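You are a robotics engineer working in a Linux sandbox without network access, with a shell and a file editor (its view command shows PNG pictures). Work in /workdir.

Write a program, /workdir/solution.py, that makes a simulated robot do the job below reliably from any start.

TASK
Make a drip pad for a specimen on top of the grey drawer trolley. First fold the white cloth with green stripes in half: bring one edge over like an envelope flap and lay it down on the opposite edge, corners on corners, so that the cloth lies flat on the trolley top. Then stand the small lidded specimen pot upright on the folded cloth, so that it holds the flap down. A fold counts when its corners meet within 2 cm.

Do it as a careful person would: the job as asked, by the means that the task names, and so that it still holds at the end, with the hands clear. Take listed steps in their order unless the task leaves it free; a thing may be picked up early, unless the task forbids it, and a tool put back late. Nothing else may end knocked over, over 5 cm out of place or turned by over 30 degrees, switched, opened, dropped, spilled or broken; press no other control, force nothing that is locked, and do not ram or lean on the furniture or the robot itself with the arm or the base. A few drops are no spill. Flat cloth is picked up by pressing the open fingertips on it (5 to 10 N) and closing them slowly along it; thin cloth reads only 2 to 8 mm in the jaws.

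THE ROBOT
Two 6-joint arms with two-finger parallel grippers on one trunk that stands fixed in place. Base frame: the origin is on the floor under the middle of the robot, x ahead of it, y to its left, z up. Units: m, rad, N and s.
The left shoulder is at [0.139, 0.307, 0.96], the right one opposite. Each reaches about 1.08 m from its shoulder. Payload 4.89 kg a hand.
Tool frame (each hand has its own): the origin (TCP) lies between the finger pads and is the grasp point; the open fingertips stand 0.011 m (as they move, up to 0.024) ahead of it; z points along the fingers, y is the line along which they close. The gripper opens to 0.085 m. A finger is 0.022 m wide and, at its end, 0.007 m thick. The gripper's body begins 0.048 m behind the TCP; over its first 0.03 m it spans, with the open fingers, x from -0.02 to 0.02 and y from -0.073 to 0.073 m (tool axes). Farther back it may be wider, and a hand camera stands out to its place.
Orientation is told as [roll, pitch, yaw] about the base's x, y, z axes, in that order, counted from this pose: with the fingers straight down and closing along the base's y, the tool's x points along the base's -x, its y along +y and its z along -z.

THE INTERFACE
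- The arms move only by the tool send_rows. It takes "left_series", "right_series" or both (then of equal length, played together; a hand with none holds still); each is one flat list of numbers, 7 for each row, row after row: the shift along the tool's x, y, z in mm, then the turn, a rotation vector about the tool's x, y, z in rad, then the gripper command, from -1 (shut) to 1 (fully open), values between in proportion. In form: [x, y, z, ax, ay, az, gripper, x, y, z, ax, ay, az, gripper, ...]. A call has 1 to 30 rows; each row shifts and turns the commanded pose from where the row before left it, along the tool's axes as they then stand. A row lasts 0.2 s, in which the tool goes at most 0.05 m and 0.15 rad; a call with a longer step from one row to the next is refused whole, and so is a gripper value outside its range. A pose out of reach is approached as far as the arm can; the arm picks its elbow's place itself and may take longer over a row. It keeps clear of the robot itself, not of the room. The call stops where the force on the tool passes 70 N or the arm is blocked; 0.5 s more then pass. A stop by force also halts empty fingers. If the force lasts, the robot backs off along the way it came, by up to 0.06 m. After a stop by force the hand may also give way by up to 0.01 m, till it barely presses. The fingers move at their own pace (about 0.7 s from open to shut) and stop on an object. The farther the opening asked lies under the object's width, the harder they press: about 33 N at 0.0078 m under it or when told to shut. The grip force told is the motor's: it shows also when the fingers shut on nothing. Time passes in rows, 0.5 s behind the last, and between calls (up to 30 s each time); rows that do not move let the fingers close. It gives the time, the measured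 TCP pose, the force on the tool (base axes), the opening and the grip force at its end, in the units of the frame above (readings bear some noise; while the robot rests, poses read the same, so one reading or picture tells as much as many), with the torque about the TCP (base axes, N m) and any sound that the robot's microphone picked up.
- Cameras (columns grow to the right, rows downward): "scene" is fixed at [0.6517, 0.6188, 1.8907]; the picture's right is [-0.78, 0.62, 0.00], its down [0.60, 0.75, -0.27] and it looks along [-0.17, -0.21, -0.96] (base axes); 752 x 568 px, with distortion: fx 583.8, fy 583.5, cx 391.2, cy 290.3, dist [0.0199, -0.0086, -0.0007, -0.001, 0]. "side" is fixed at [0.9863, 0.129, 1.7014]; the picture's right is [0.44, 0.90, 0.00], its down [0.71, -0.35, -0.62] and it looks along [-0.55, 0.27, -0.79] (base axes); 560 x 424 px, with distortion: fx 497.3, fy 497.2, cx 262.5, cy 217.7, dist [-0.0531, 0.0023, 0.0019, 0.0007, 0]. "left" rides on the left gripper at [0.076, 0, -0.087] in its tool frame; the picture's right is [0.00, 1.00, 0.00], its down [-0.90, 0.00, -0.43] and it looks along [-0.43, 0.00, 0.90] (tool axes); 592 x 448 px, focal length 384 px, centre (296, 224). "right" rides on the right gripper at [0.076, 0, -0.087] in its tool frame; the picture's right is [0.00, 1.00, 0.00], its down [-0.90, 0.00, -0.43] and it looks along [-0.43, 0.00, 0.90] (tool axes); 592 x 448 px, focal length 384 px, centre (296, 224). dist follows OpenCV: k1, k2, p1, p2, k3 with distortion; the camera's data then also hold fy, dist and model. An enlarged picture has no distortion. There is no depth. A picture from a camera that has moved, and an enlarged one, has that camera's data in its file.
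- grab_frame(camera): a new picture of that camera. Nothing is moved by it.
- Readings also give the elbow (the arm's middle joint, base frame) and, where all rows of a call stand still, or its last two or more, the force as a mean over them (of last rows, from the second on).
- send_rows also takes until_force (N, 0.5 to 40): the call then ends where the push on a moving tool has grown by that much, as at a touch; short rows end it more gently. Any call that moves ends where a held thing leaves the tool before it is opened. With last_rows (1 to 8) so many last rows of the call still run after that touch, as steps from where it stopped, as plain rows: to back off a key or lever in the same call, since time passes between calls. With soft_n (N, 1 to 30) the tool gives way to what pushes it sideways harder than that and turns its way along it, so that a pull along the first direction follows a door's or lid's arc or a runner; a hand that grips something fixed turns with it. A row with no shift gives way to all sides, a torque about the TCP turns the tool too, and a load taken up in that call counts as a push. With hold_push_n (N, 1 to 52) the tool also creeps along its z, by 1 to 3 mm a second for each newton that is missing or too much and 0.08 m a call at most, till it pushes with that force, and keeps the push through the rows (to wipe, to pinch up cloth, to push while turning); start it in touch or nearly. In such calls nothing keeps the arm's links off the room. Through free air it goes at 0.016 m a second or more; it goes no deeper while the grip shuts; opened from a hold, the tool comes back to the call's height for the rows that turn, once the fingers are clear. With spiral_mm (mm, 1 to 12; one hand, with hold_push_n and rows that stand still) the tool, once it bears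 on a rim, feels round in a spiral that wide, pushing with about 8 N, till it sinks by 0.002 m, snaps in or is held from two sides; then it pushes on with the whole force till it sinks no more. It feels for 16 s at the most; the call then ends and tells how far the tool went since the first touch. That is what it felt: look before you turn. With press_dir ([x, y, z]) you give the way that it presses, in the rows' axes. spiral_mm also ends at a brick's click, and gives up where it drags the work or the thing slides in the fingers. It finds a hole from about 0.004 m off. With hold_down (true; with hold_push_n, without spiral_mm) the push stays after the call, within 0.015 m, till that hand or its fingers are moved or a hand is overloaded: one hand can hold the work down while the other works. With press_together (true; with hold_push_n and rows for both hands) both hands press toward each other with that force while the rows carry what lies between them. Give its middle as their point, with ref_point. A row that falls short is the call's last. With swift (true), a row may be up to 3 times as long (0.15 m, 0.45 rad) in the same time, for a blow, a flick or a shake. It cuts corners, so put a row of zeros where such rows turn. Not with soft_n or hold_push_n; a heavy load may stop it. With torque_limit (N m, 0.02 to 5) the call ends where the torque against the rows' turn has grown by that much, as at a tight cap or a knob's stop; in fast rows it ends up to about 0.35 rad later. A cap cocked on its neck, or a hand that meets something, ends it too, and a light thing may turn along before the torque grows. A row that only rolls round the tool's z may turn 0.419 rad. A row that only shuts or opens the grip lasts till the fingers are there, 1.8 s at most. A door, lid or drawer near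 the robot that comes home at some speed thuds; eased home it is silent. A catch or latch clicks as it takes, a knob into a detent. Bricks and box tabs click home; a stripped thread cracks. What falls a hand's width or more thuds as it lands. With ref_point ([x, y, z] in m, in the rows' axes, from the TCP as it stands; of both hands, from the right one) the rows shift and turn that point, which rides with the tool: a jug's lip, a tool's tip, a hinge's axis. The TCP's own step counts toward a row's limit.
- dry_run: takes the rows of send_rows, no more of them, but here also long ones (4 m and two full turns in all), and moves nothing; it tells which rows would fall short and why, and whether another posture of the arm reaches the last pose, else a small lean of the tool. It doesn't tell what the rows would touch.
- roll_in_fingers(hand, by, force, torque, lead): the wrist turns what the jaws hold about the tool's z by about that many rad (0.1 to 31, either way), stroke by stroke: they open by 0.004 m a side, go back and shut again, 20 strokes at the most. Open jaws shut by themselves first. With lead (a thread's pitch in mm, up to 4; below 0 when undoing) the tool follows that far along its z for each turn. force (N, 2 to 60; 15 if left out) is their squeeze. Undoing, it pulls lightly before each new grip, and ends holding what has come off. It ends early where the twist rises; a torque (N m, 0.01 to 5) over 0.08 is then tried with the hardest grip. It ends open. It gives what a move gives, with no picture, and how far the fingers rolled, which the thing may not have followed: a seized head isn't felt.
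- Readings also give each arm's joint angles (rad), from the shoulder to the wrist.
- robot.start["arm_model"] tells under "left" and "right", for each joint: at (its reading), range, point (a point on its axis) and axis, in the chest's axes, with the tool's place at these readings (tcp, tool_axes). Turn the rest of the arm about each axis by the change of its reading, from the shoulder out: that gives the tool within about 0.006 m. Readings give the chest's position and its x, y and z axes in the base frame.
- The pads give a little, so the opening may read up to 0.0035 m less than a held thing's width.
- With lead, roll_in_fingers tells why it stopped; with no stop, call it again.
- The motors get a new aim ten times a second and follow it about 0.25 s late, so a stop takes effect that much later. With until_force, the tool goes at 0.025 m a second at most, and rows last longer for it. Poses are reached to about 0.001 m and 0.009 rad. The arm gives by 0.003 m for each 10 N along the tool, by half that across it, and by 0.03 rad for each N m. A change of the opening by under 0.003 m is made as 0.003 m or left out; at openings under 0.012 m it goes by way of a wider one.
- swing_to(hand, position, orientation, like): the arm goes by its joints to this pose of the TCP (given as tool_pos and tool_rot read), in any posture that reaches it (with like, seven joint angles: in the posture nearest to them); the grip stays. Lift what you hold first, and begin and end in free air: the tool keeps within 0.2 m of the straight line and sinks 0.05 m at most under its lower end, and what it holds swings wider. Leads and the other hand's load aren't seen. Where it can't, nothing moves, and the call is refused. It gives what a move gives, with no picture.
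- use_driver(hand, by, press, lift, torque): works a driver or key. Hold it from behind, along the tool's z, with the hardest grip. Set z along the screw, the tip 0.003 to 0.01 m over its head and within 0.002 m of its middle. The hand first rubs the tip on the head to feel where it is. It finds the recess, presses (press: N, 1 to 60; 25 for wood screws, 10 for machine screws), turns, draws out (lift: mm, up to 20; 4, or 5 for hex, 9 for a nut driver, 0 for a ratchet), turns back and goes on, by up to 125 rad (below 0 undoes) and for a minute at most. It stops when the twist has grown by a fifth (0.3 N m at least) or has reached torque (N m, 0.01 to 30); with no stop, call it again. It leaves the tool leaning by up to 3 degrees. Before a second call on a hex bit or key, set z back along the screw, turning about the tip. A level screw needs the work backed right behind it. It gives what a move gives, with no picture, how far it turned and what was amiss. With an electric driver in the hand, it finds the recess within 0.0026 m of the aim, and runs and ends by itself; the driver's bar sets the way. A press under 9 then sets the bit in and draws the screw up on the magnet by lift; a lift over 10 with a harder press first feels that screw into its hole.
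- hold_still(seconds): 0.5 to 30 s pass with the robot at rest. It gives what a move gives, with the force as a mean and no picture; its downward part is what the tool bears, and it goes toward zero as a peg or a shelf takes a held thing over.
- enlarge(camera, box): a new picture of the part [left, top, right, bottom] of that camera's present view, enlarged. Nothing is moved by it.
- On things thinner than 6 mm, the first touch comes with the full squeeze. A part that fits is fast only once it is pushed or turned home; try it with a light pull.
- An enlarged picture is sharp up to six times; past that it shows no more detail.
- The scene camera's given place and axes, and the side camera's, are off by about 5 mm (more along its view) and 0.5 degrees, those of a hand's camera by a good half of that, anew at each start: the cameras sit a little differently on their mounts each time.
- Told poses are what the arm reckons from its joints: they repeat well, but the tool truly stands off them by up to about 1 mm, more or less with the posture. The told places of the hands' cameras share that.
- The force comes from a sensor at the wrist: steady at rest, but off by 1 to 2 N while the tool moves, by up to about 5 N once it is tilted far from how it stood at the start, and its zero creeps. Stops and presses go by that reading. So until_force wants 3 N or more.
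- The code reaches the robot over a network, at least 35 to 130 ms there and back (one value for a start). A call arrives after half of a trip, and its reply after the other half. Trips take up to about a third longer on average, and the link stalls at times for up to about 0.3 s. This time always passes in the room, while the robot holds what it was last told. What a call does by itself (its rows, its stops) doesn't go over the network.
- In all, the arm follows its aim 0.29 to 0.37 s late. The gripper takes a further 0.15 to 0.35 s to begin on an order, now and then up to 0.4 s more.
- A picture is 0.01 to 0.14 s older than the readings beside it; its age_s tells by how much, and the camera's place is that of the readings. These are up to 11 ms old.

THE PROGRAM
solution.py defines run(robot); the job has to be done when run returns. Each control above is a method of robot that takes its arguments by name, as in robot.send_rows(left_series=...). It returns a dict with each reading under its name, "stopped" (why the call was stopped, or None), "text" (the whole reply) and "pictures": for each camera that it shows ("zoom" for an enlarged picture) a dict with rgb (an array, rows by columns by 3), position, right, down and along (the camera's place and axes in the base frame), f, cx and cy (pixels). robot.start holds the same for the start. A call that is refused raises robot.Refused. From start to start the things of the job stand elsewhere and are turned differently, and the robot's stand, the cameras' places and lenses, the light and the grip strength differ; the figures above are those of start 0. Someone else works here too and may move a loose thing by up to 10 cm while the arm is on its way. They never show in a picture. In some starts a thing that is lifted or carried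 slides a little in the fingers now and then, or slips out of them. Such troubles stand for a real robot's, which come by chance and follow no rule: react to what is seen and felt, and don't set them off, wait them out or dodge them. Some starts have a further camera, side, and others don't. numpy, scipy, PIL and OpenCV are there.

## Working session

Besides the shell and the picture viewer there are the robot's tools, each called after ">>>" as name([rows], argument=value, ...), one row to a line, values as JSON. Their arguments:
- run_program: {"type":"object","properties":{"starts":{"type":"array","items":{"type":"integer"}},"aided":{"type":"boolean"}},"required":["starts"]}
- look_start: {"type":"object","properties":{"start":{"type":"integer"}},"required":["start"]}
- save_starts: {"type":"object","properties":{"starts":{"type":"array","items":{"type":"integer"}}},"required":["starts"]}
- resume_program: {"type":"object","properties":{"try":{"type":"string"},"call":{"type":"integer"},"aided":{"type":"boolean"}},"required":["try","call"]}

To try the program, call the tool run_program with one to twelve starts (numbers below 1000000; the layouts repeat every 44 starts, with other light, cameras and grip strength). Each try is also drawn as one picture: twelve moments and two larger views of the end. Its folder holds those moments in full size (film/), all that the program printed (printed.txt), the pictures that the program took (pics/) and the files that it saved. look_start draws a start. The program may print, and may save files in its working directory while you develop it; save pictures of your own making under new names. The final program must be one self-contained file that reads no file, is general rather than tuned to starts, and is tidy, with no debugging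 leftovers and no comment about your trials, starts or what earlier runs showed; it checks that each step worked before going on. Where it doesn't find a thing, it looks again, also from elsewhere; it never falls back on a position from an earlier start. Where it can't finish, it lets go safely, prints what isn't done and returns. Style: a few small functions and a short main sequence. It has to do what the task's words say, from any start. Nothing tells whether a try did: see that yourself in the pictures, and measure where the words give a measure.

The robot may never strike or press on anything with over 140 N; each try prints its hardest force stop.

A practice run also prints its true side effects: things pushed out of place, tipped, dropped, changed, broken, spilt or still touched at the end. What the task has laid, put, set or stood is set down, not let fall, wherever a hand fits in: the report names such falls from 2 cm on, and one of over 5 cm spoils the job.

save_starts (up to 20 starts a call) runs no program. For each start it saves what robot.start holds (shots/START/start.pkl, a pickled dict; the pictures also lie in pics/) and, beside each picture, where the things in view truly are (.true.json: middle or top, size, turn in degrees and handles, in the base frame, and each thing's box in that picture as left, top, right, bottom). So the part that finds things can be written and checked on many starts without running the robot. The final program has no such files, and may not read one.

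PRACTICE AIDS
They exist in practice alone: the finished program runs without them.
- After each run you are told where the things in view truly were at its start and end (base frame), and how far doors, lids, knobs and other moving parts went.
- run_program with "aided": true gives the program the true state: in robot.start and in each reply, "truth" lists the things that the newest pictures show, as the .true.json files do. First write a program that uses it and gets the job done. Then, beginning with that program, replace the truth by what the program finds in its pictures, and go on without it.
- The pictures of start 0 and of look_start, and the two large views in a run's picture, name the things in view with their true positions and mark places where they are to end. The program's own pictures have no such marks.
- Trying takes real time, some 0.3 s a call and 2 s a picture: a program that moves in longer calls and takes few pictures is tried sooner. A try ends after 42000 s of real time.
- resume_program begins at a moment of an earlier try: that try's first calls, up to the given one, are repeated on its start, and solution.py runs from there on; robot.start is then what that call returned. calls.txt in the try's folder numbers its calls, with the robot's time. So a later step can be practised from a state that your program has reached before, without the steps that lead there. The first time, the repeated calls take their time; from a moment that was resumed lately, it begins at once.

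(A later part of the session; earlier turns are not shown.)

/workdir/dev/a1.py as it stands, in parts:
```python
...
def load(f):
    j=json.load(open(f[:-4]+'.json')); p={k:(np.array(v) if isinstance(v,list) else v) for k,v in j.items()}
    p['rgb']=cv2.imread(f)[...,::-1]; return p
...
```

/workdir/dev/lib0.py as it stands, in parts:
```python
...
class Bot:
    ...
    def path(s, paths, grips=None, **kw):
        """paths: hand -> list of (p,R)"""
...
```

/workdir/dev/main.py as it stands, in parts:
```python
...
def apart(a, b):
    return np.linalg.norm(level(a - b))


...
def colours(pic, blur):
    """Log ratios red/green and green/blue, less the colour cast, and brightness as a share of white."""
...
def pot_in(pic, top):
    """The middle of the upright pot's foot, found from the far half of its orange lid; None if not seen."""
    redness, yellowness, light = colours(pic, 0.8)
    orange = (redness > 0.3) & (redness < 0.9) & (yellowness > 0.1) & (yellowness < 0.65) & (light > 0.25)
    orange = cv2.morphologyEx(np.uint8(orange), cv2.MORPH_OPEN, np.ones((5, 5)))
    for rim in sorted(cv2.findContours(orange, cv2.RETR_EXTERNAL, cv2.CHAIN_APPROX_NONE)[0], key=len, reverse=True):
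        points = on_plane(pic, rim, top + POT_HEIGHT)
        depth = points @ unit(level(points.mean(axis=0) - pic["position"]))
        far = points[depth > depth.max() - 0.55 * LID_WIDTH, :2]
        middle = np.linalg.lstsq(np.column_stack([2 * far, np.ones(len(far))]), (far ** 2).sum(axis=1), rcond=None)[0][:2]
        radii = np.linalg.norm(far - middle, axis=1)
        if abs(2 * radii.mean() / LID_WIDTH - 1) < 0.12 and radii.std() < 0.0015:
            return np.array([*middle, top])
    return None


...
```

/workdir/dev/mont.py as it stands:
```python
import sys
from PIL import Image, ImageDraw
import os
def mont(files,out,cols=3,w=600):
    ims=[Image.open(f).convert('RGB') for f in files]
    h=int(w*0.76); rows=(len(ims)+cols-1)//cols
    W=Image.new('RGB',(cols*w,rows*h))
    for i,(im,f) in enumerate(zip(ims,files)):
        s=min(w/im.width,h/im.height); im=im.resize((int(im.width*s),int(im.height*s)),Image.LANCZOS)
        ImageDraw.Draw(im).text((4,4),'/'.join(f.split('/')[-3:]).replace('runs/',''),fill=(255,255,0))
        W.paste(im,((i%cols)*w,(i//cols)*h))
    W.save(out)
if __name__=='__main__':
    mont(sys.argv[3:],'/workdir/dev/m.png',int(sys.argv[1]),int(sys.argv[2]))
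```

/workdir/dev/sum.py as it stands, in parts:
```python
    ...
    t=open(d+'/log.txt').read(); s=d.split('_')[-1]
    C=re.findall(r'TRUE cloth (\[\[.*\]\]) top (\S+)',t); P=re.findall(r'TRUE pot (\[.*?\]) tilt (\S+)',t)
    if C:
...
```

```bash
cd /workdir && cat runs/015_start18/log.txt | cut -c1-300
```

```text
      TRUE cloth [[0.472, -0.45, 0.917], [0.264, -0.67, 0.918], [0.48, -0.883, 0.917], [0.688, -0.663, 0.917]] top 0.918 open 1.0
      TRUE pot [0.317, -0.829, 0.949] tilt 0 
> fold_cloth
  > find_cloth
    #1 grab_frame {'camera': 'scene'}
    < outline () = [[ 0.247 -0.664  0.9  ] [ 0.467 -0.878  0.9  ] [ 0.679 -0.649  0.9  ] [ 0.504 -0.485  0.9  ]]
    #2 t=3.3  L [0.419 0.33  1.199] ln0 F[-0. -1.  0.] w85.1 el1.36
    #3 t=5.3  R [ 0.36 -0.6   1.24] ln12 F[-0.  1.  0.] w85.1 el1.34
    #4 grab_frame {'camera': 'right'}
    < plane_height (<pic>) = 0.9140
    < outline () = [[ 0.27  -0.673  0.914] [ 0.481 -0.881  0.914] [ 0.69  -0.667  0.914] [ 0.475 -0.456  0.914]]
  < find_cloth  = ([[ 0.27  -0.673  0.914] [ 0.481 -0.881  0.914] [ 0.69  -0.667  0.914] [ 0.475 -0.456  0.914]], 1.3340)
  > plan_fold
    #5 dry every row is in reach
  < plan_fold  = corners {l:[ 0.475 -0.456  0.914], r:[ 0.69  -0.667  0.914]} across [-0.701 -0.713  0.   ] len 0.299 shear -0.0032 draw 0.149 cost 1.96 in ['right']
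  > pick_up_edge
    > touch_corners
      #6 t=11.4  L [ 0.482 -0.465  1.014] ln27 F[-1.  0.  0.] w29.6 el1.17 R [ 0.681 -0.657  1.012] ln0 F[0. 0. 0.] w30.0 el1.35
      > pinch_spot
        #7 grab_frame {'camera': 'left'}
        < corner_near ([ 0.475 -0.456  0.914], [-0.012  1.414  0.   ], 0.0400) = [ 0.473 -0.453  0.914]
      < pinch_spot  = [ 0.476 -0.466  0.914]
      > pinch_spot
        #8 grab_frame {'camera': 'right'}
        < corner_near ([ 0.69  -0.667  0.914], [ 1.414  0.012 -0.   ], 0.0400) = [ 0.688 -0.666  0.914]
      < pinch_spot  = [ 0.675 -0.663  0.914]
      #9 t=13.5  L [ 0.477 -0.466  0.959] ln24 F[-1.  1.  0.] w29.6 el1.14 R [ 0.675 -0.662  0.959] ln0 F[ 0. -0.  0.] w30.0 el1.35
      #10 t=16.1 until_force=3 L [ 0.477 -0.466  0.92 ] ln24 F[-1.  0.  2.] w29.6 el1.14 R [ 0.675 -0.663  0.92 ] ln0 F[ 0. -0.  0.] w30.0 el1.34 STOP stopped in row 10 (left hand): the force on the tool changed by as muc
      > pinch_spot
        #11 grab_frame {'camera': 'left'}
              TRUE cloth [[0.471, -0.45, 0.917], [0.264, -0.67, 0.918], [0.48, -0.883, 0.917], [0.688, -0.663, 0.917]] top 0.918 open 1.0
        < corner_near ([ 0.473 -0.453  0.914], [-0.012  1.414  0.   ], 0.0400) = [ 0.47  -0.449  0.921]
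      < pinch_spot  = [ 0.474 -0.462  0.921]
      > pinch_spot
        #12 grab_frame {'camera': 'right'}
              TRUE cloth [[0.472, -0.45, 0.917], [0.264, -0.67, 0.918], [0.48, -0.883, 0.917], [0.688, -0.663, 0.917]] top 0.918 open 1.0
        < corner_near ([ 0.688 -0.666  0.914], [ 1.414  0.012 -0.   ], 0.0400) = [ 0.684 -0.663  0.921]
      < pinch_spot  = [ 0.671 -0.659  0.921]
    < touch_corners  = True
    #13 t=18.3 hold_push_n=7 L [ 0.478 -0.467  0.919] ln24 F[-1.  1.  4.] w29.6 el1.14 R [ 0.675 -0.663  0.916] ln0 F[-1.  1.  9.] w30.4 el1.34
    #14 t=26.4 hold_push_n=7 L [ 0.478 -0.468  0.92 ] ln23 F[-0.  0.  7.] w2.5 el1.13 R [ 0.675 -0.663  0.916] ln0 F[-1.  0.  7.] w2.5 el1.34
    #15 t=28.2  L [ 0.471 -0.475  0.954] ln25 F[-1.  1.  1.] w2.5 el1.15 R [ 0.668 -0.67   0.953] ln0 F[ 0. -0.  0.] w2.5 el1.35
  < pick_up_edge  = {l:[ 0.478 -0.468  0.92 ], r:[ 0.675 -0.663  0.916]}
  > lay_flap
    #16 t=30.2  L [ 0.521 -0.424  1.044] ln26 F[-1.  0.  0.] w2.5 el1.19 R [ 0.718 -0.619  1.039] ln0 F[-0.  0.  0.] w2.5 el1.34
    #17 t=32.2  L [ 0.474 -0.466  1.017] ln27 F[-0.  0.  1.] w2.5 el1.17 R [ 0.671 -0.661  1.016] ln0 F[0. 0. 0.] w2.5 el1.35
    #18 grab_frame {'camera': 'left'}
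          TRUE cloth [[0.466, -0.457, 1.015], [0.368, -0.565, 0.918], [0.586, -0.777, 0.917], [0.678, -0.668, 1.016]] top 1.024 open 0.62
    < corner_near ([ 0.371 -0.554  0.921], [-1.414 -0.012  0.   ], 0.0500) = [ 0.37  -0.564  0.921]
    #19 grab_frame {'camera': 'right'}
    < corner_near ([ 0.585 -0.768  0.921], [ 0.012 -1.414  0.   ], 0.0500) = [ 0.589 -0.771  0.921]
    #20 t=34.9  L [ 0.434 -0.512  0.999] ln30 F[-1.  1.  1.] w2.5 el1.14 R [ 0.635 -0.702  0.998] ln0 F[0. 0. 0.] w2.5 el1.36
    #21 grab_frame {'camera': 'left'}
          TRUE cloth [[0.426, -0.502, 0.997], [0.368, -0.565, 0.918], [0.586, -0.777, 0.917], [0.641, -0.708, 0.999]] top 1.007 open 0.55
    < corner_near ([ 0.37  -0.564  0.921], [-1.414 -0.012  0.   ], 0.0400) = [ 0.369 -0.564  0.921]
    #22 grab_frame {'camera': 'right'}
    < corner_near ([ 0.589 -0.771  0.921], [ 0.012 -1.414  0.   ], 0.0400) = [ 0.587 -0.773  0.921]
    #23 t=37.3  L [ 0.407 -0.539  0.968] ln32 F[-1.  1.  1.] w2.5 el1.13 R [ 0.608 -0.732  0.97 ] ln0 F[-0. -0.  1.] w2.5 el1.36
    #24 grab_frame {'camera': 'left'}
          TRUE cloth [[0.399, -0.529, 0.966], [0.368, -0.565, 0.918], [0.586, -0.777, 0.917], [0.615, -0.738, 0.97]] top 0.978 open 0.52
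    < corner_near ([ 0.369 -0.564  0.921], [-1.414 -0.012  0.   ], 0.0250) = [ 0.368 -0.562  0.921]
    #25 grab_frame {'camera': 'right'}
    < corner_near ([ 0.587 -0.773  0.921], [ 0.012 -1.414  0.   ], 0.0250) = [ 0.585 -0.774  0.921]
    #26 t=39.4  L [ 0.395 -0.55   0.946] ln33 F[-1.  1.  1.] w2.5 el1.11 R [ 0.594 -0.744  0.945] ln0 F[0. 0. 0.] w2.5 el1.36
    #27 grab_frame {'camera': 'left'}
          TRUE cloth [[0.387, -0.541, 0.944], [0.368, -0.565, 0.918], [0.586, -0.777, 0.917], [0.6, -0.751, 0.945]] top 0.953 open 0.52
    < corner_near ([ 0.368 -0.562  0.921], [-1.414 -0.012  0.   ], 0.0250) = [ 0.369 -0.563  0.921]
    #28 grab_frame {'camera': 'right'}
          TRUE cloth [[0.388, -0.541, 0.944], [0.368, -0.565, 0.918], [0.586, -0.777, 0.917], [0.6, -0.75, 0.945]] top 0.953 open 0.52
    < corner_near ([ 0.585 -0.774  0.921], [ 0.012 -1.414  0.   ], 0.0250) = [ 0.584 -0.774  0.921]
    #29 t=41.3  L [ 0.391 -0.555  0.933] ln33 F[-1.  1.  1.] w2.5 el1.10 R [ 0.589 -0.749  0.934] ln0 F[1. 0. 1.] w2.5 el1.36
    #30 t=42.7  L [ 0.391 -0.555  0.933] ln33 F[-0.  1.  1.] w16.3 el1.10 R [ 0.589 -0.749  0.933] ln0 F[ 0. -0.  1.] w16.3 el1.36
    #31 t=44.1  L [ 0.376 -0.57   0.942] ln36 F[-1.  1.  1.] w16.3 el1.11 R [ 0.574 -0.765  0.942] ln0 F[0. 0. 0.] w16.3 el1.36
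    #32 t=45.8  L [ 0.377 -0.57   0.971] ln37 F[-1.  1.  0.] w16.3 el1.11 R [ 0.574 -0.765  0.971] ln0 F[ 0. -0.  0.] w16.3 el1.36
  < lay_flap  = {l:[ 0.369 -0.563  0.921], r:[ 0.584 -0.774  0.921]}
  > smooth_flap
    #33 t=47.2  L [ 0.405 -0.543  0.961] ln32 F[-2.  1.  0.] w0.0 el1.12 R [ 0.601 -0.736  0.96 ] ln0 F[ 0. -0.  0.] w0.0 el1.36
    #34 t=48.5  L [ 0.4   -0.546  0.933] ln32 F[-1.  1.  1.] w0.0 el1.11 R [ 0.598 -0.74   0.933] ln0 F[-0. -0.  0.] w0.0 el1.36
    #35 t=50.1  L [ 0.388 -0.56   0.926] ln33 F[-1.  1.  1.] w0.0 el1.10 R [ 0.584 -0.754  0.926] ln0 F[0. 0. 0.] w0.0 el1.36
    #36 t=51.7  L [ 0.374 -0.573  0.925] ln36 F[-1.  1.  1.] w0.0 el1.10 R [ 0.569 -0.769  0.925] ln0 F[0. 0. 1.] w0.0 el1.36 TEXT[r as the arm can: row 4 (row 4: the arm would meet the other arm; short by 0.003 m and 0.017 rad) right_tool_pos: [0.569]
    #37 t=52.9  L [ 0.364 -0.583  0.961] ln39 F[-1.  1.  1.] w0.0 el1.11 R [ 0.561 -0.777  0.961] ln0 F[ 0. -0. -0.] w0.0 el1.36
  < smooth_flap  = None
  > check_fold
    #38 t=54.3  L [ 0.387 -0.553  0.994] ln37 F[-1.  1.  1.] w85.1 el1.14 R [ 0.598 -0.748  1.001] ln0 F[-0. -0.  0.] w85.1 el1.36 TEXT[r as the arm can: row 3 (row 3: the arm would meet the other arm; short by 0.023 m and 0.035 rad) right_tool_pos: [0.598]
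> let_go
  #39 t=55.2  L [ 0.387 -0.553  0.995] ln36 F[-1.  0.  1.] w85.1 el1.14 R [ 0.597 -0.748  1.035] ln0 F[ 0.  0. -0.] w85.1 el1.37 TEXT[r as the arm can: row 1 (row 1: the arm would meet the other arm; short by 0.032 m and 0.0 rad) right_tool_pos: [0.5974,]
#40 grab_frame {'camera': 'scene'}
      TRUE cloth [[0.365, -0.564, 0.922], [0.368, -0.566, 0.917], [0.586, -0.777, 0.917], [0.587, -0.766, 0.927]] top 0.93 open 0.52
```

View /workdir/runs/015_start18/film.png

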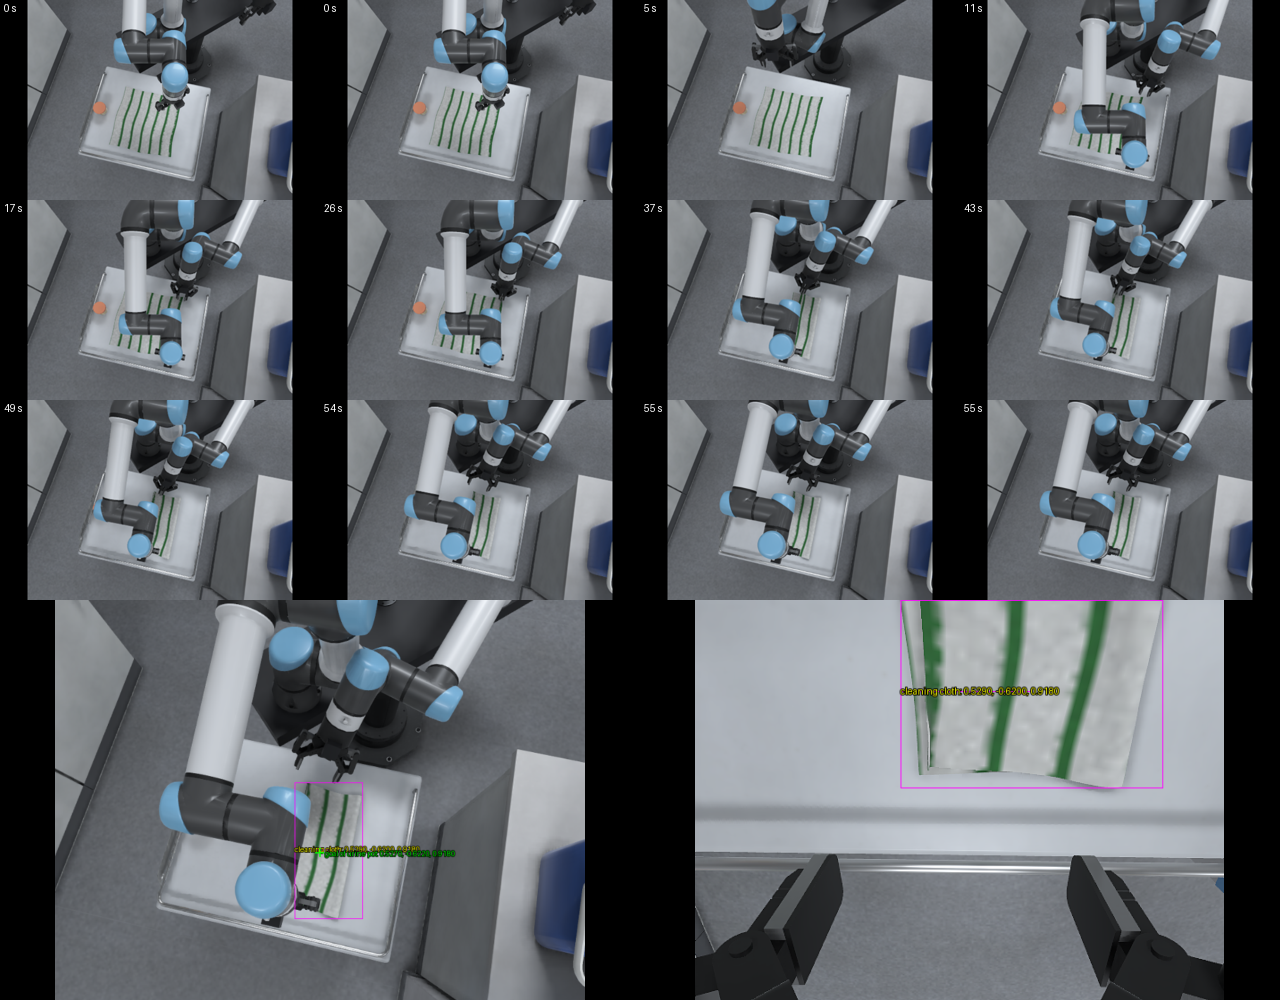

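View /workdir/runs/015_start23/film.png

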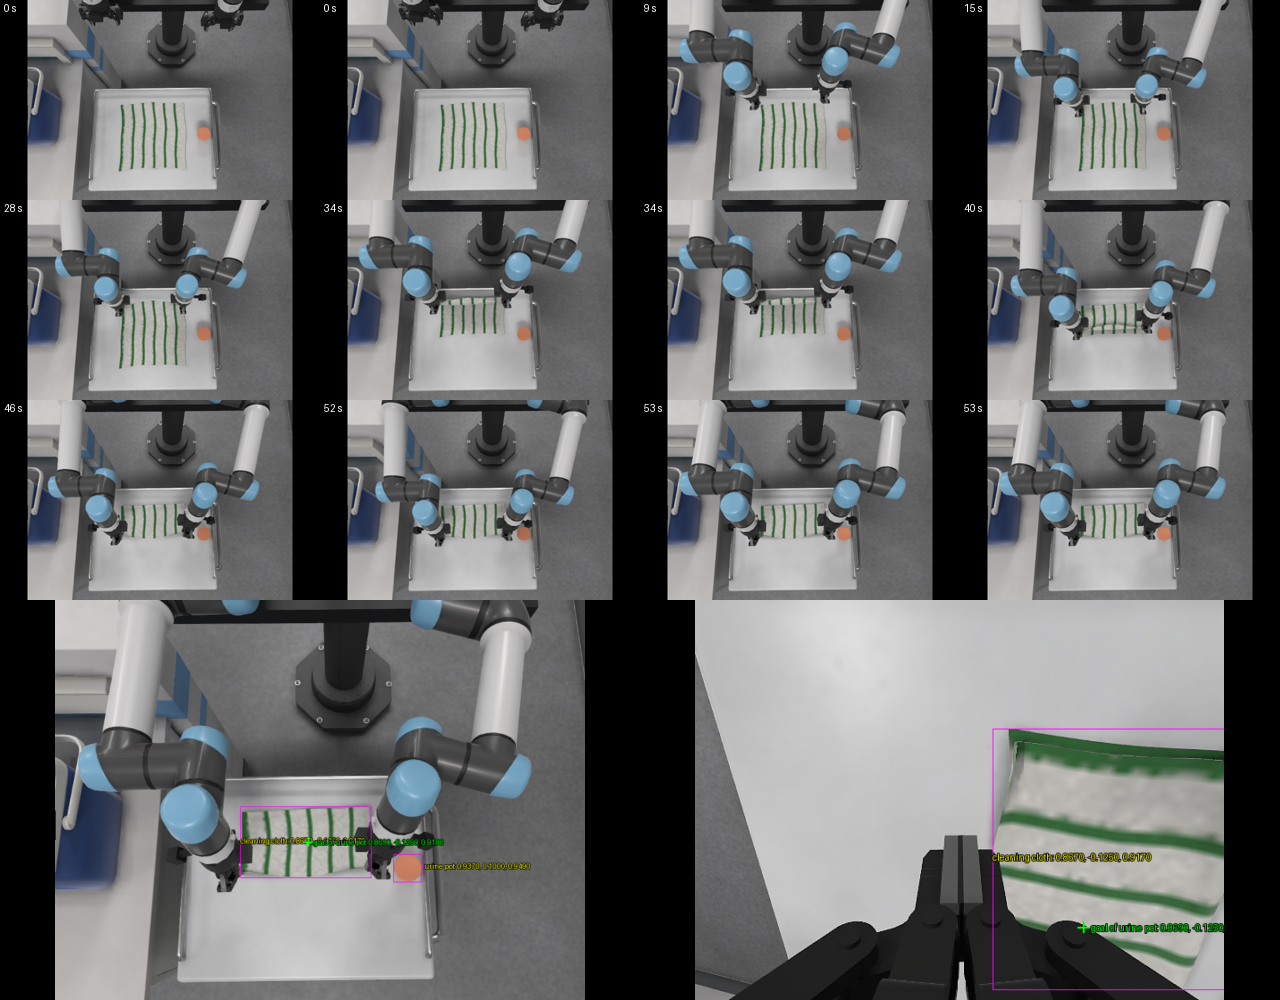

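```bash
cd /workdir && for s in 15 0 25; do echo == $s; sed -n '/> stand_pot/,$p' runs/015_start$s/log.txt | cut -c1-230; done
```

```text
== 15
> stand_pot
  > find_pot
    #41 grab_frame {'camera': 'scene'}
    < pot_in (0.9170) = [ 0.919 -0.154  0.917]
  < find_pot  = [ 0.919 -0.154  0.917]
  > move_pot
    #42 t=52.7  L [0.422 0.328 1.219] ln0 F[-0.  1. -0.] w85.1 el1.37
    #43 t=53.5  R [ 0.858 -0.076  1.047] ln14 F[-0.  1. -0.] w85.1 el1.26
    > grip_pot
      #44 t=56.0  R [ 0.903 -0.164  1.037] ln17 F[-1.  0. -0.] w85.1 el1.25
      #45 grab_frame {'camera': 'right'}
            TRUE pot [0.971, -0.163, 0.949] tilt 0 
      < pot_in (0.9170) = None
    < grip_pot  = False
    #46 t=56.9  R [ 0.903 -0.164  1.037] ln17 F[-0.  0. -0.] w85.1 el1.25
    #47 t=58.8  R [ 0.883 -0.176  1.113] ln17 F[-0.  1. -1.] w85.1 el1.27
  < move_pot  = right
  #48 grab_frame {'camera': 'right'}
  < pot_in (0.9170) = [ 0.971 -0.162  0.917]
  > move_pot
    #49 t=60.6  L [0.419 0.331 1.217] ln0 F[ 0. -0. -0.] w85.1 el1.36
    #50 t=61.4  R [ 0.883 -0.176  1.113] ln17 F[-0.  1. -1.] w85.1 el1.27
    > grip_pot
      #51 t=62.6  R [ 0.949 -0.168  1.036] ln19 F[-1.  1. -1.] w85.1 el1.21
      #52 grab_frame {'camera': 'right'}
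      < pot_in (0.9170) = None
    < grip_pot  = False
    #53 t=63.5  R [ 0.949 -0.169  1.035] ln19 F[-0.  1. -2.] w85.1 el1.21
    #54 t=65.3  R [ 0.925 -0.176  1.11 ] ln19 F[-1.  1. -2.] w85.1 el1.23
  < move_pot  = right
  #55 grab_frame {'camera': 'right'}
  < pot_in (0.9170) = None
  > find_pot
    #56 grab_frame {'camera': 'scene'}
    < pot_in (0.9170) = [ 0.96  -0.167  0.917]
  < find_pot  = [ 0.96  -0.167  0.917]
  > move_pot
    #57 t=66.3  L [0.42  0.33  1.217] ln0 F[-0.  0.  0.] w85.1 el1.36
    #58 t=67.2  R [ 0.924 -0.176  1.11 ] ln19 F[-1.  1. -1.] w85.1 el1.23
    > grip_pot
      #59 t=68.5  R [ 0.943 -0.179  1.036] ln17 F[-1.  0. -1.] w85.1 el1.20
      #60 grab_frame {'camera': 'right'}
      < pot_in (0.9170) = [ 0.971 -0.164  0.917]
      #61 t=69.5  R [ 0.955 -0.174  1.037] ln17 F[-0.  0.  0.] w85.1 el1.17
      #62 grab_frame {'camera': 'right'}
      < pot_in (0.9170) = [ 0.971 -0.164  0.917]
      #63 t=73.2 until_force=5 R [ 0.972 -0.164  0.964] ln17 F[-0.  1. -1.] w85.1 el1.16
      #64 t=75.7  R [ 0.972 -0.164  0.964] ln17 F[-0.  1. -1.] w57.6 el1.16
    < grip_pot  = True
    #65 t=77.1  R [ 0.971 -0.164  0.989] ln17 F[-1.  1. -1.] w57.6 el1.15
    #66 t=82.1  R [0.855 0.069 0.991] ln17 F[-0.  1. -2.] w57.6 el1.19
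    #67 t=84.8 until_force=3 R [0.855 0.069 0.966] ln17 F[-1.  1.  0.] w57.6 el1.19 STOP stopped in row 11 (right hand): the force on the tool changed by as mu
    #68 t=86.0  R [0.855 0.069 0.966] ln17 F[-1.  1. -1.] w84.8 el1.19
    #69 t=87.8  R [0.836 0.057 1.043] ln17 F[-1.  1. -0.] w84.8 el1.22
  < move_pot  = right
  #70 grab_frame {'camera': 'right'}
        TRUE pot [0.855, 0.07, 0.951] tilt 0 
  < pot_in (0.9170) = [0.856 0.069 0.917]
< stand_pot  = None
#71 t=91.7  L [0.42  0.33  1.217] ln0 F[ 0.  1. -1.] w85.1 el1.36 R [ 0.42  -0.332  1.214] ln0 F[-0.  0. -1.] w84.8 el1.36
#72 grab_frame {'camera': 'scene'}
== 0
> stand_pot
  > find_pot
    #41 grab_frame {'camera': 'scene'}
    < pot_in (0.9169) = [0.75  0.322 0.917]
  < find_pot  = [0.75  0.322 0.917]
  > move_pot
    #42 t=56.8  R [ 0.419 -0.328  1.217] ln0 F[0. 0. 1.] w85.2 el1.37
    #43 t=57.7  L [0.748 0.534 1.047] ln0 F[-1.  0. -1.] w85.2 el1.34
    > grip_pot
      #44 t=60.0  L [0.749 0.322 1.039] ln0 F[ 0.  0. -1.] w85.2 el1.34
      #45 grab_frame {'camera': 'left'}
      < pot_in (0.9169) = [0.753 0.321 0.917]
      #46 t=63.8 until_force=5 L [0.752 0.321 0.965] ln0 F[-0. -0. -0.] w85.2 el1.33
      #47 t=65.5  L [0.752 0.321 0.965] ln0 F[-0. -0. -0.] w58.0 el1.33
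    < grip_pot  = True
    #48 t=67.2  L [0.753 0.322 0.989] ln0 F[-0. -0. -1.] w50.4 el1.33 STOP stopped in row 4 (left hand): the held thing left the tool; the comman
    #49 t=68.5  L [0.753 0.322 0.989] ln0 F[-0.  0. -0.] w85.2 el1.33
    #50 t=70.4  L [0.753 0.321 1.069] ln0 F[-0.  0. -0.] w85.2 el1.34
  < move_pot  = left
  #51 grab_frame {'camera': 'left'}
        TRUE pot [0.754, 0.323, 0.949] tilt 0 
  < pot_in (0.9169) = [0.754 0.322 0.917]
  > move_pot
    #52 t=71.4  R [ 0.42  -0.33   1.217] ln0 F[0. 0. 1.] w85.2 el1.36
    #53 t=72.4  L [0.753 0.321 1.069] ln0 F[-0.  0. -1.] w85.2 el1.34
    > grip_pot
      #54 t=73.3  L [0.754 0.322 1.039] ln0 F[-0. -0.  0.] w85.2 el1.34
      #55 grab_frame {'camera': 'left'}
      < pot_in (0.9169) = [0.753 0.322 0.917]
      #56 t=77.1 until_force=5 L [0.754 0.322 0.964] ln0 F[-0. -0. -0.] w85.2 el1.33
      #57 t=78.8  L [0.754 0.322 0.964] ln0 F[-0.  0. -0.] w58.0 el1.33
    < grip_pot  = True
    #58 t=80.3  L [0.754 0.322 0.989] ln0 F[-0.  0. -1.] w58.0 el1.33
    #59 t=83.8  L [0.641 0.434 0.989] ln0 F[ 0. -0. -1.] w58.0 el1.37
    #60 t=86.5 until_force=3 L [0.641 0.434 0.966] ln0 F[-0. -0.  0.] w58.0 el1.37 STOP stopped in row 10 (left hand): the force on the tool changed by as muc
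    #61 t=88.0  L [0.641 0.434 0.966] ln0 F[-0. -0. -0.] w85.2 el1.37
    #62 t=89.9  L [0.641 0.434 1.045] ln0 F[-0. -0. -1.] w85.2 el1.38
  < move_pot  = left
  #63 grab_frame {'camera': 'left'}
        TRUE pot [0.642, 0.434, 0.951] tilt 0 
  < pot_in (0.9169) = [0.642 0.434 0.917]
< stand_pot  = None
#64 t=92.3  L [0.419 0.331 1.217] ln0 F[ 0.  0. -1.] w85.2 el1.36 R [ 0.42  -0.33   1.217] ln0 F[-0.  0.  0.] w85.2 el1.36
#65 grab_frame {'camera': 'scene'}
== 25
> stand_pot
  > find_pot
    #41 grab_frame {'camera': 'scene'}
    < pot_in (0.9172) = [0.647 0.221 0.917]
  < find_pot  = [0.647 0.221 0.917]
  > move_pot
    #42 t=51.5  R [ 0.42  -0.33   1.217] ln0 F[ 0.  0. -0.] w85.1 el1.36
    #43 t=52.3  L [0.866 0.224 1.047] ln9 F[ 0. -1. -0.] w85.1 el1.27
    > grip_pot
      #44 t=56.1  L [0.646 0.22  1.04 ] ln0 F[ 0. -0. -0.] w85.1 el1.37
      #45 grab_frame {'camera': 'left'}
      < pot_in (0.9172) = [0.643 0.224 0.917]
      #46 t=57.1  L [0.643 0.224 1.039] ln0 F[ 0. -0. -0.] w85.1 el1.37
      #47 grab_frame {'camera': 'left'}
      < pot_in (0.9172) = [0.643 0.224 0.917]
      #48 t=60.8 until_force=5 L [0.643 0.224 0.966] ln0 F[ 0. -0. -0.] w85.1 el1.36
      #49 t=62.5  L [0.643 0.224 0.965] ln0 F[0. 0. 0.] w50.4 el1.36
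    < grip_pot  = False
    #50 t=63.9  L [0.643 0.224 0.965] ln0 F[ 0. -0.  0.] w85.1 el1.36
    #51 t=65.8  L [0.643 0.224 1.046] ln1 F[ 0. -0. -0.] w85.1 el1.37
  < move_pot  = left
  #52 grab_frame {'camera': 'left'}
        TRUE pot [0.58, 0.17, 0.949] tilt 0 
  < pot_in (0.9172) = [0.577 0.173 0.917]
  > move_pot
    #53 t=66.7  R [ 0.42  -0.33   1.217] ln1 F[ 0. -0.  0.] w85.1 el1.37
    #54 t=67.5  L [0.642 0.224 1.047] ln0 F[ 0. -0. -0.] w85.1 el1.37
    > grip_pot
      #55 t=68.9  L [0.577 0.173 1.039] ln0 F[-0.  0. -0.] w85.1 el1.38
      #56 grab_frame {'camera': 'left'}
      < pot_in (0.9172) = [0.576 0.171 0.917]
      #57 t=72.6 until_force=5 L [0.577 0.172 0.966] ln0 F[-0. -0.  0.] w85.1 el1.38
      #58 t=74.9  L [0.577 0.172 0.966] ln0 F[ 0. -0.  0.] w57.6 el1.38
    < grip_pot  = True
    #59 t=76.3  L [0.577 0.172 0.99 ] ln0 F[-0.  0. -1.] w57.6 el1.38
    #60 t=80.4  L [0.759 0.113 0.991] ln0 F[-0.  0. -0.] w57.6 el1.30
    #61 t=83.1 until_force=3 L [0.759 0.113 0.967] ln0 F[0. 0. 2.] w57.6 el1.29 STOP stopped in row 11 (left hand): the force on the tool changed by as muc
    #62 t=84.3  L [0.759 0.113 0.967] ln0 F[ 0. -0. -0.] w84.8 el1.29
    #63 t=86.2  L [0.759 0.113 1.047] ln0 F[ 0. -0. -1.] w84.8 el1.30
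  < move_pot  = left
  #64 grab_frame {'camera': 'left'}
        TRUE pot [0.762, 0.112, 0.951] tilt 0 
  < pot_in (0.9172) = [0.759 0.113 0.917]
< stand_pot  = None
#65 t=89.3  L [0.42  0.329 1.217] ln1 F[-0.  0. -0.] w84.8 el1.37 R [ 0.42  -0.33   1.217] ln0 F[ 0. -0. -0.] w85.1 el1.37
#66 grab_frame {'camera': 'scene'}
```

```bash
cd /workdir && ls runs/015_start15/pics | grep png | tail -12; cat dev/a1.py | head -30
```

```text
046_left.png
047_right.png
048_scene.png
053_right.png
056_right.png
061_right.png
064_right.png
065_scene.png
069_right.png
071_right.png
082_right.png
084_scene.png
import sys,re,glob,json; sys.path.insert(0,'dev')
from main import *
np.set_printoptions(precision=0,suppress=True,linewidth=200)
def load(f):
    j=json.load(open(f[:-4]+'.json')); p={k:(np.array(v) if isinstance(v,list) else v) for k,v in j.items()}
    p['rgb']=cv2.imread(f)[...,::-1]; return p
if __name__=='__main__':
  for d in sorted(glob.glob('runs/012_*')+glob.glob('runs/011_*')):
    res=[l for l in open(d+'/printed.txt') if l.startswith('RES')]
    if not res or '|276|' in res[0]: continue
    for h,l in zip(HANDS,res):
        fs=sorted(glob.glob(d+f'/pics/*_{h}.png'))
        n=5 if '012' in d else 4
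        extra=({'left':3,'right':1} if '012' in d else {'left':4,'right':1})[h]
        use=fs[-extra-n+1:-extra]+fs[-1:]
        out=[]
        for f in use:
            p=load(f); P=cloth_points(p,0.917); o=np.array([0,SIDE[h],0]); a=np.array([1,0,0])
            c=P[np.argmax(P@(o+a))]
            Q=cloth_points(p,0.922); b=Q[np.argmax(Q@(0.5*o-a))]
            out.append(1000*apart(b,c))
        e=re.search(r'end \((.*?)\)',l).group(1)
        print(d[5:],h[0],np.array(out),'end',e, re.search(r'short \S+',l).group(0))
```

```bash
cd /workdir && p=runs/015_start15/pics; python3 dev/mont.py 3 560 $p/053_right.png $p/056_right.png $p/061_right.png $p/064_right.png $p/069_right.png $p/082_right.png
```

```text
(no output)
```

View /workdir/dev/m.png

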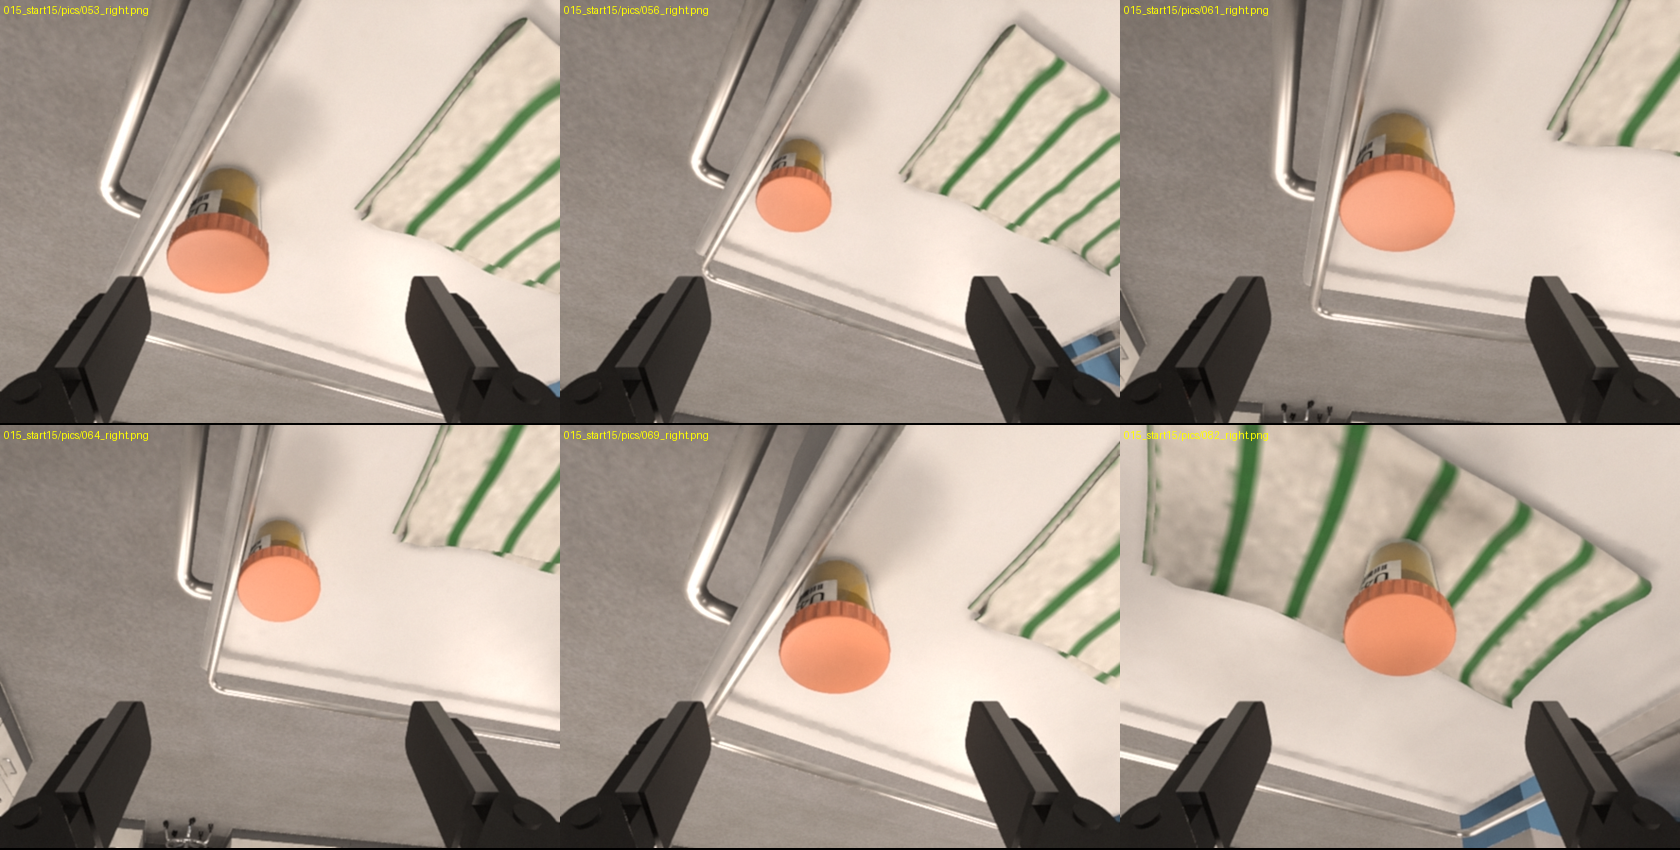

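```bash
cd /workdir && cat > dev/p1.py <<'E'
import sys; sys.path.insert(0,'dev')
from a1 import *
np.set_printoptions(precision=2)
def proj(p,X):
    d=X-p['position']; x,y,z=d@p['right'],d@p['down'],d@p['along']
    return (p['cx']+p['f']*x/z,p['cy']+p['f']*y/z,z)
for f in ['053_right','056_right','061_right','064_right','069_right']:
    p=load(f'runs/015_start15/pics/{f}.png'); r,y,l=colours(p,0.8)
    u,v,z=proj(p,np.array([0.971,-0.163,0.985])); u,v=int(u),int(v)
    print(f,p['rgb'][v,u],[ (round(float(r[v+k,u]),2),round(float(y[v+k,u]),2)) for k in (-10,0,10,20,25)], p['rgb'][150,350])
E
python3 dev/p1.py; ls shots/0 shots/0/pics; python3 -c "
import json;print(json.dumps([t for t in json.load(open('shots/0/pics/000_scene.true.json')) if 'pot' in str(t.get('name'))],indent=0)[:900])" 2>&1 | tr -d '\n'
```

```text
053_right [236 156 123] [(0.33, 0.17), (0.33, 0.17), (0.34, 0.18), (0.35, 0.19), (0.35, 0.19)] [237 220 208]
056_right [246 161 124] [(0.34, 0.18), (0.34, 0.19), (0.34, 0.19), (0.35, 0.19), (0.35, 0.19)] [237 220 207]
061_right [251 171 136] [(0.31, 0.16), (0.31, 0.16), (0.32, 0.15), (0.32, 0.16), (0.32, 0.16)] [233 217 202]
064_right [255 172 136] [(0.32, 0.18), (0.31, 0.17), (0.31, 0.17), (0.3, 0.17), (0.3, 0.17)] [243 225 213]
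069_right [235 149 110] [(0.38, 0.22), (0.38, 0.23), (0.38, 0.22), (0.38, 0.23), (0.39, 0.23)] [221 205 190]
shots/0:
pics
start.pkl

shots/0/pics:
000_left.json
000_left.png
000_left.true.json
000_right.json
000_right.png
000_right.true.json
000_scene.json
000_scene.png
000_scene.true.json
000_side.json
000_side.png
000_side.true.json
Traceback (most recent call last):  File "<string>", line 2, in <module>    import json;print(json.dumps([t for t in json.load(open('shots/0/pics/000_scene.true.json')) if 'pot' in str(t.get('name'))],indent=0)[:900])                                                                                                                 ^^^^^AttributeError: 'str' object has no attribute 'get'
```

```bash
cd /workdir && python3 -c "
import json;j=json.load(open('shots/0/pics/000_scene.true.json'));print(j.keys() if isinstance(j,dict) else j[0]); 
for k,v in j.items(): print(k, str(v)[:600])" | cut -c1-700; ls runs | awk -F_ '{print $1}' | uniq -c | tr '\n' ' '
```

```text
dict_keys(['time_s', 'things'])
time_s 0.0
things [{'name': 'cleaning cloth', 'centre': [0.597, 0.482, 0.916], 'corners': [[0.588, 0.693, 0.917], [0.375, 0.476, 0.917], [0.594, 0.269, 0.918], [0.808, 0.485, 0.917]], 'top_z': 0.918, 'own_corners': [[0.375, 0.476, 0.917], [0.594, 0.269, 0.918], [0.808, 0.485, 0.917], [0.588, 0.693, 0.917]], 'lies_open': 1.0, 'box': [264, 271, 460, 467]}, {'name': 'sample trolley top', 'top': [0.595, 0.482, 0.915], 'size': [0.522, 0.41], 'yaw': -45.0}, {'name': 'urine pot', 'centre': [0.753, 0.322, 0.949], 'size': [0.058, 0.058, 0.069], 'yaw': 45.0, 'tilt': 0, 'foot_top_z': [0.915, 0.984], 'box': [206, 325, 249,
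      1 004       3 005       4 006       6 007       2 008       1 009       1 010      12 011      12 012       1 013      12 014      10 015 
```

```bash
cd /workdir && cat > dev/p2.py <<'E'
import sys; sys.path.insert(0,'dev')
from a1 import *
import main
from multiprocessing import Pool
np.set_printoptions(precision=3)
def proj(p,X):
    d=X-p['position']; x,y,z=d@p['right'],d@p['down'],d@p['along']
    return (p['cx']+p['f']*x/z,p['cy']+p['f']*y/z,z)
def job(f):
    p=load(f); t=[t for t in json.load(open(f[:-4]+'.true.json'))['things'] if t['name']=='urine pot']
    got=pot_in(p,0.917)
    if not t: return f,None,got,None
    c=np.array(t[0]['centre']); r,y,l=colours(p,0.8); u,v,z=proj(p,np.array([*c[:2],0.984]))
    col=(r[int(v),int(u)],y[int(v),int(u)],l[int(v),int(u)]) if 0<=u<r.shape[1] and 0<=v<r.shape[0] else None
    return f,c,got,col
if __name__=='__main__':
    R=Pool(8).map(job,sorted(glob.glob('shots/*/pics/*.png')))
    cols=np.array([c for f,t,g,c in R if c is not None and g is not None]); print('colours',np.percentile(cols,[0,5,50,95,100],axis=0))
    for cam in 'scene side left right'.split():
        e=[apart(t,g) for f,t,g,c in R if cam in f and t is not None and g is not None]
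        print(cam,len(e),'err',np.percentile(e,[50,90,100]) if e else '','missed',[(f.split('/')[1],None if c is None else np.round(c,2).tolist()) for f,t,g,c in R if cam in f and t is not None and g is None][:12],'false',[f for f,t,g,c in R if cam in f and t is None and g is not None])
E
python3 dev/p2.py 2>&1 | cut -c1-700; nproc
```

```text
colours [[0.302 0.139 0.637]
 [0.36  0.189 0.664]
 [0.423 0.257 0.759]
 [0.446 0.28  0.814]
 [0.461 0.283 0.861]]
scene 44 err [0.008 0.012 0.016] missed [] false []
side 39 err [0.006 0.011 0.025] missed [('19', [0.3499999940395355, 0.17000000178813934, 0.800000011920929]), ('29', [0.36000001430511475, 0.18000000715255737, 0.8100000023841858]), ('38', [0.41999998688697815, 0.25, 0.7300000190734863]), ('40', [0.4300000071525574, 0.25999999046325684, 0.6499999761581421]), ('8', [0.3700000047683716, 0.1899999976158142, 0.75])] false []
left 6 err [0.006 0.008 0.009] missed [('0', None), ('1', None), ('10', None), ('11', None), ('12', None), ('13', None), ('14', None), ('15', None), ('16', None), ('17', None), ('18', None), ('19', None)] false []
right 11 err [0.004 0.007 0.009] missed [('0', None), ('1', [0.28999999165534973, 0.14000000059604645, 0.8100000023841858]), ('10', None), ('11', [0.33000001311302185, 0.17000000178813934, 0.8999999761581421]), ('13', [0.30000001192092896, 0.12999999523162842, 0.8399999737739563]), ('14', None), ('15', None), ('17', None), ('18', None), ('19', None), ('2', None), ('20', None)] false []
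2
```

```bash
cd /workdir && sed -i 's/orange = (redness > 0.3) & (redness < 0.9) & (yellowness > 0.1) & (yellowness < 0.65) & (light > 0.25)/orange = (redness > 0.18) \& (redness < 0.9) \& (yellowness > 0.03) \& (yellowness < 1.2 * redness) \& (light > 0.25)/' dev/main.py && grep -n "orange = (" dev/main.py && sed -i 's/and g is None\]\[:12\]/and g is None and c is not None][:12]/; s/np.round(c,2).tolist()/np.round(np.float64(c),2).tolist()/' dev/p2.py && python3 dev/p2.py 2>&1 | cut -c1-700
cat > dev/p3.py <<'E'
"""pot_in on the hands' pictures of the pot step in aided runs."""
import sys; sys.path.insert(0,'dev')
from a1 import *
np.set_printoptions(precision=4)
for d in sorted(glob.glob('runs/014_*')+glob.glob('runs/015_*')):
    t=open(d+'/log.txt').read()
    P=[np.array(json.loads(x)) for x in re.findall(r'TRUE pot (\[.*?\])',t)]
    n=len(re.findall(r"grab_frame",t[t.find('> stand_pot'):])) if '> stand_pot' in t else 0
    fs=sorted(glob.glob(d+'/pics/*.png'))[-n:] if n else []
    out=[]
    for f in fs:
        g=pot_in(load(f),0.917); out.append(f.split('_')[-1][0]+('-' if g is None else '%.1f'%(1000*min(apart(g,p) for p in P))))
    print(d[5:],out)
E
python3 dev/p3.py
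```

```text
253:    orange = (redness > 0.18) & (redness < 0.9) & (yellowness > 0.03) & (yellowness < 1.2 * redness) & (light > 0.25)
colours [[0.295 0.13  0.637]
 [0.349 0.173 0.66 ]
 [0.422 0.255 0.761]
 [0.445 0.28  0.816]
 [0.461 0.283 0.861]]
scene 44 err [0.008 0.012 0.017] missed [] false []
side 44 err [0.006 0.011 0.023] missed [] false []
left 6 err [0.006 0.008 0.008] missed [('26', [0.33, 0.15, 0.23])] false []
right 13 err [0.004 0.008 0.009] missed [('11', [0.33, 0.17, 0.9]), ('26', [0.33, 0.2, 0.82]), ('3', [0.34, 0.17, 0.81]), ('33', [0.1, 0.04, 0.2]), ('39', [0.33, 0.15, 0.81]), ('5', [0.33, 0.16, 0.84]), ('7', [0.35, 0.17, 0.23]), ('9', [0.3, 0.14, 0.84])] false []
014_start2 []
014_start4 []
014_start45 []
014_start47 []
014_start49 []
014_start51 []
014_start52 []
014_start53 []
014_start55 []
014_start56 []
014_start58 []
014_start60 []
015_start0 ['s2.9', 'l0.7', 'l0.7', 'l0.6', 'l0.4', 's2.5']
015_start15 ['s11.5', 'r1.1', 'r1.1', 'r1.7', 'r1.7', 's12.3', 'r1.5', 'r1.7', 'r1.9', 's12.1']
015_start18 []
015_start23 []
015_start24 ['s11.2', 'l7.1', 'l6.5', 'l5.6', 's11.2']
015_start25 ['s1.4', 'l4.1', 'l4.3', 'l4.0', 'l4.5', 'l3.1', 's1.6']
015_start29 ['s-', 's2.6', 'l4.9', 'l5.2', 'l3.3', 'r1.5', 'r0.6', 's8.3']
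015_start37 ['s4.5', 'l1.4', 'l1.0', 's2.4']
015_start42 ['s2.0', 'l3.9', 'l3.9', 'l3.9', 'l4.3', 'l4.3', 's3.0']
015_start43 ['s12.5', 'l2.7', 'l2.4', 'l-', 's12.1', 'l2.6', 'l2.5', 'l2.1', 's10.9']
```

```bash
cd /workdir && python3 dev/mont.py 4 400 $(for s in 11 26 3 39 5 9; do echo shots/$s/pics/000_right.png; done) $(ls runs/015_start43/pics/*left.png | tail -4 | head -1) $(ls runs/015_start29/pics/*scene.png | tail -3 | head -1)
```

```text
(no output)
```

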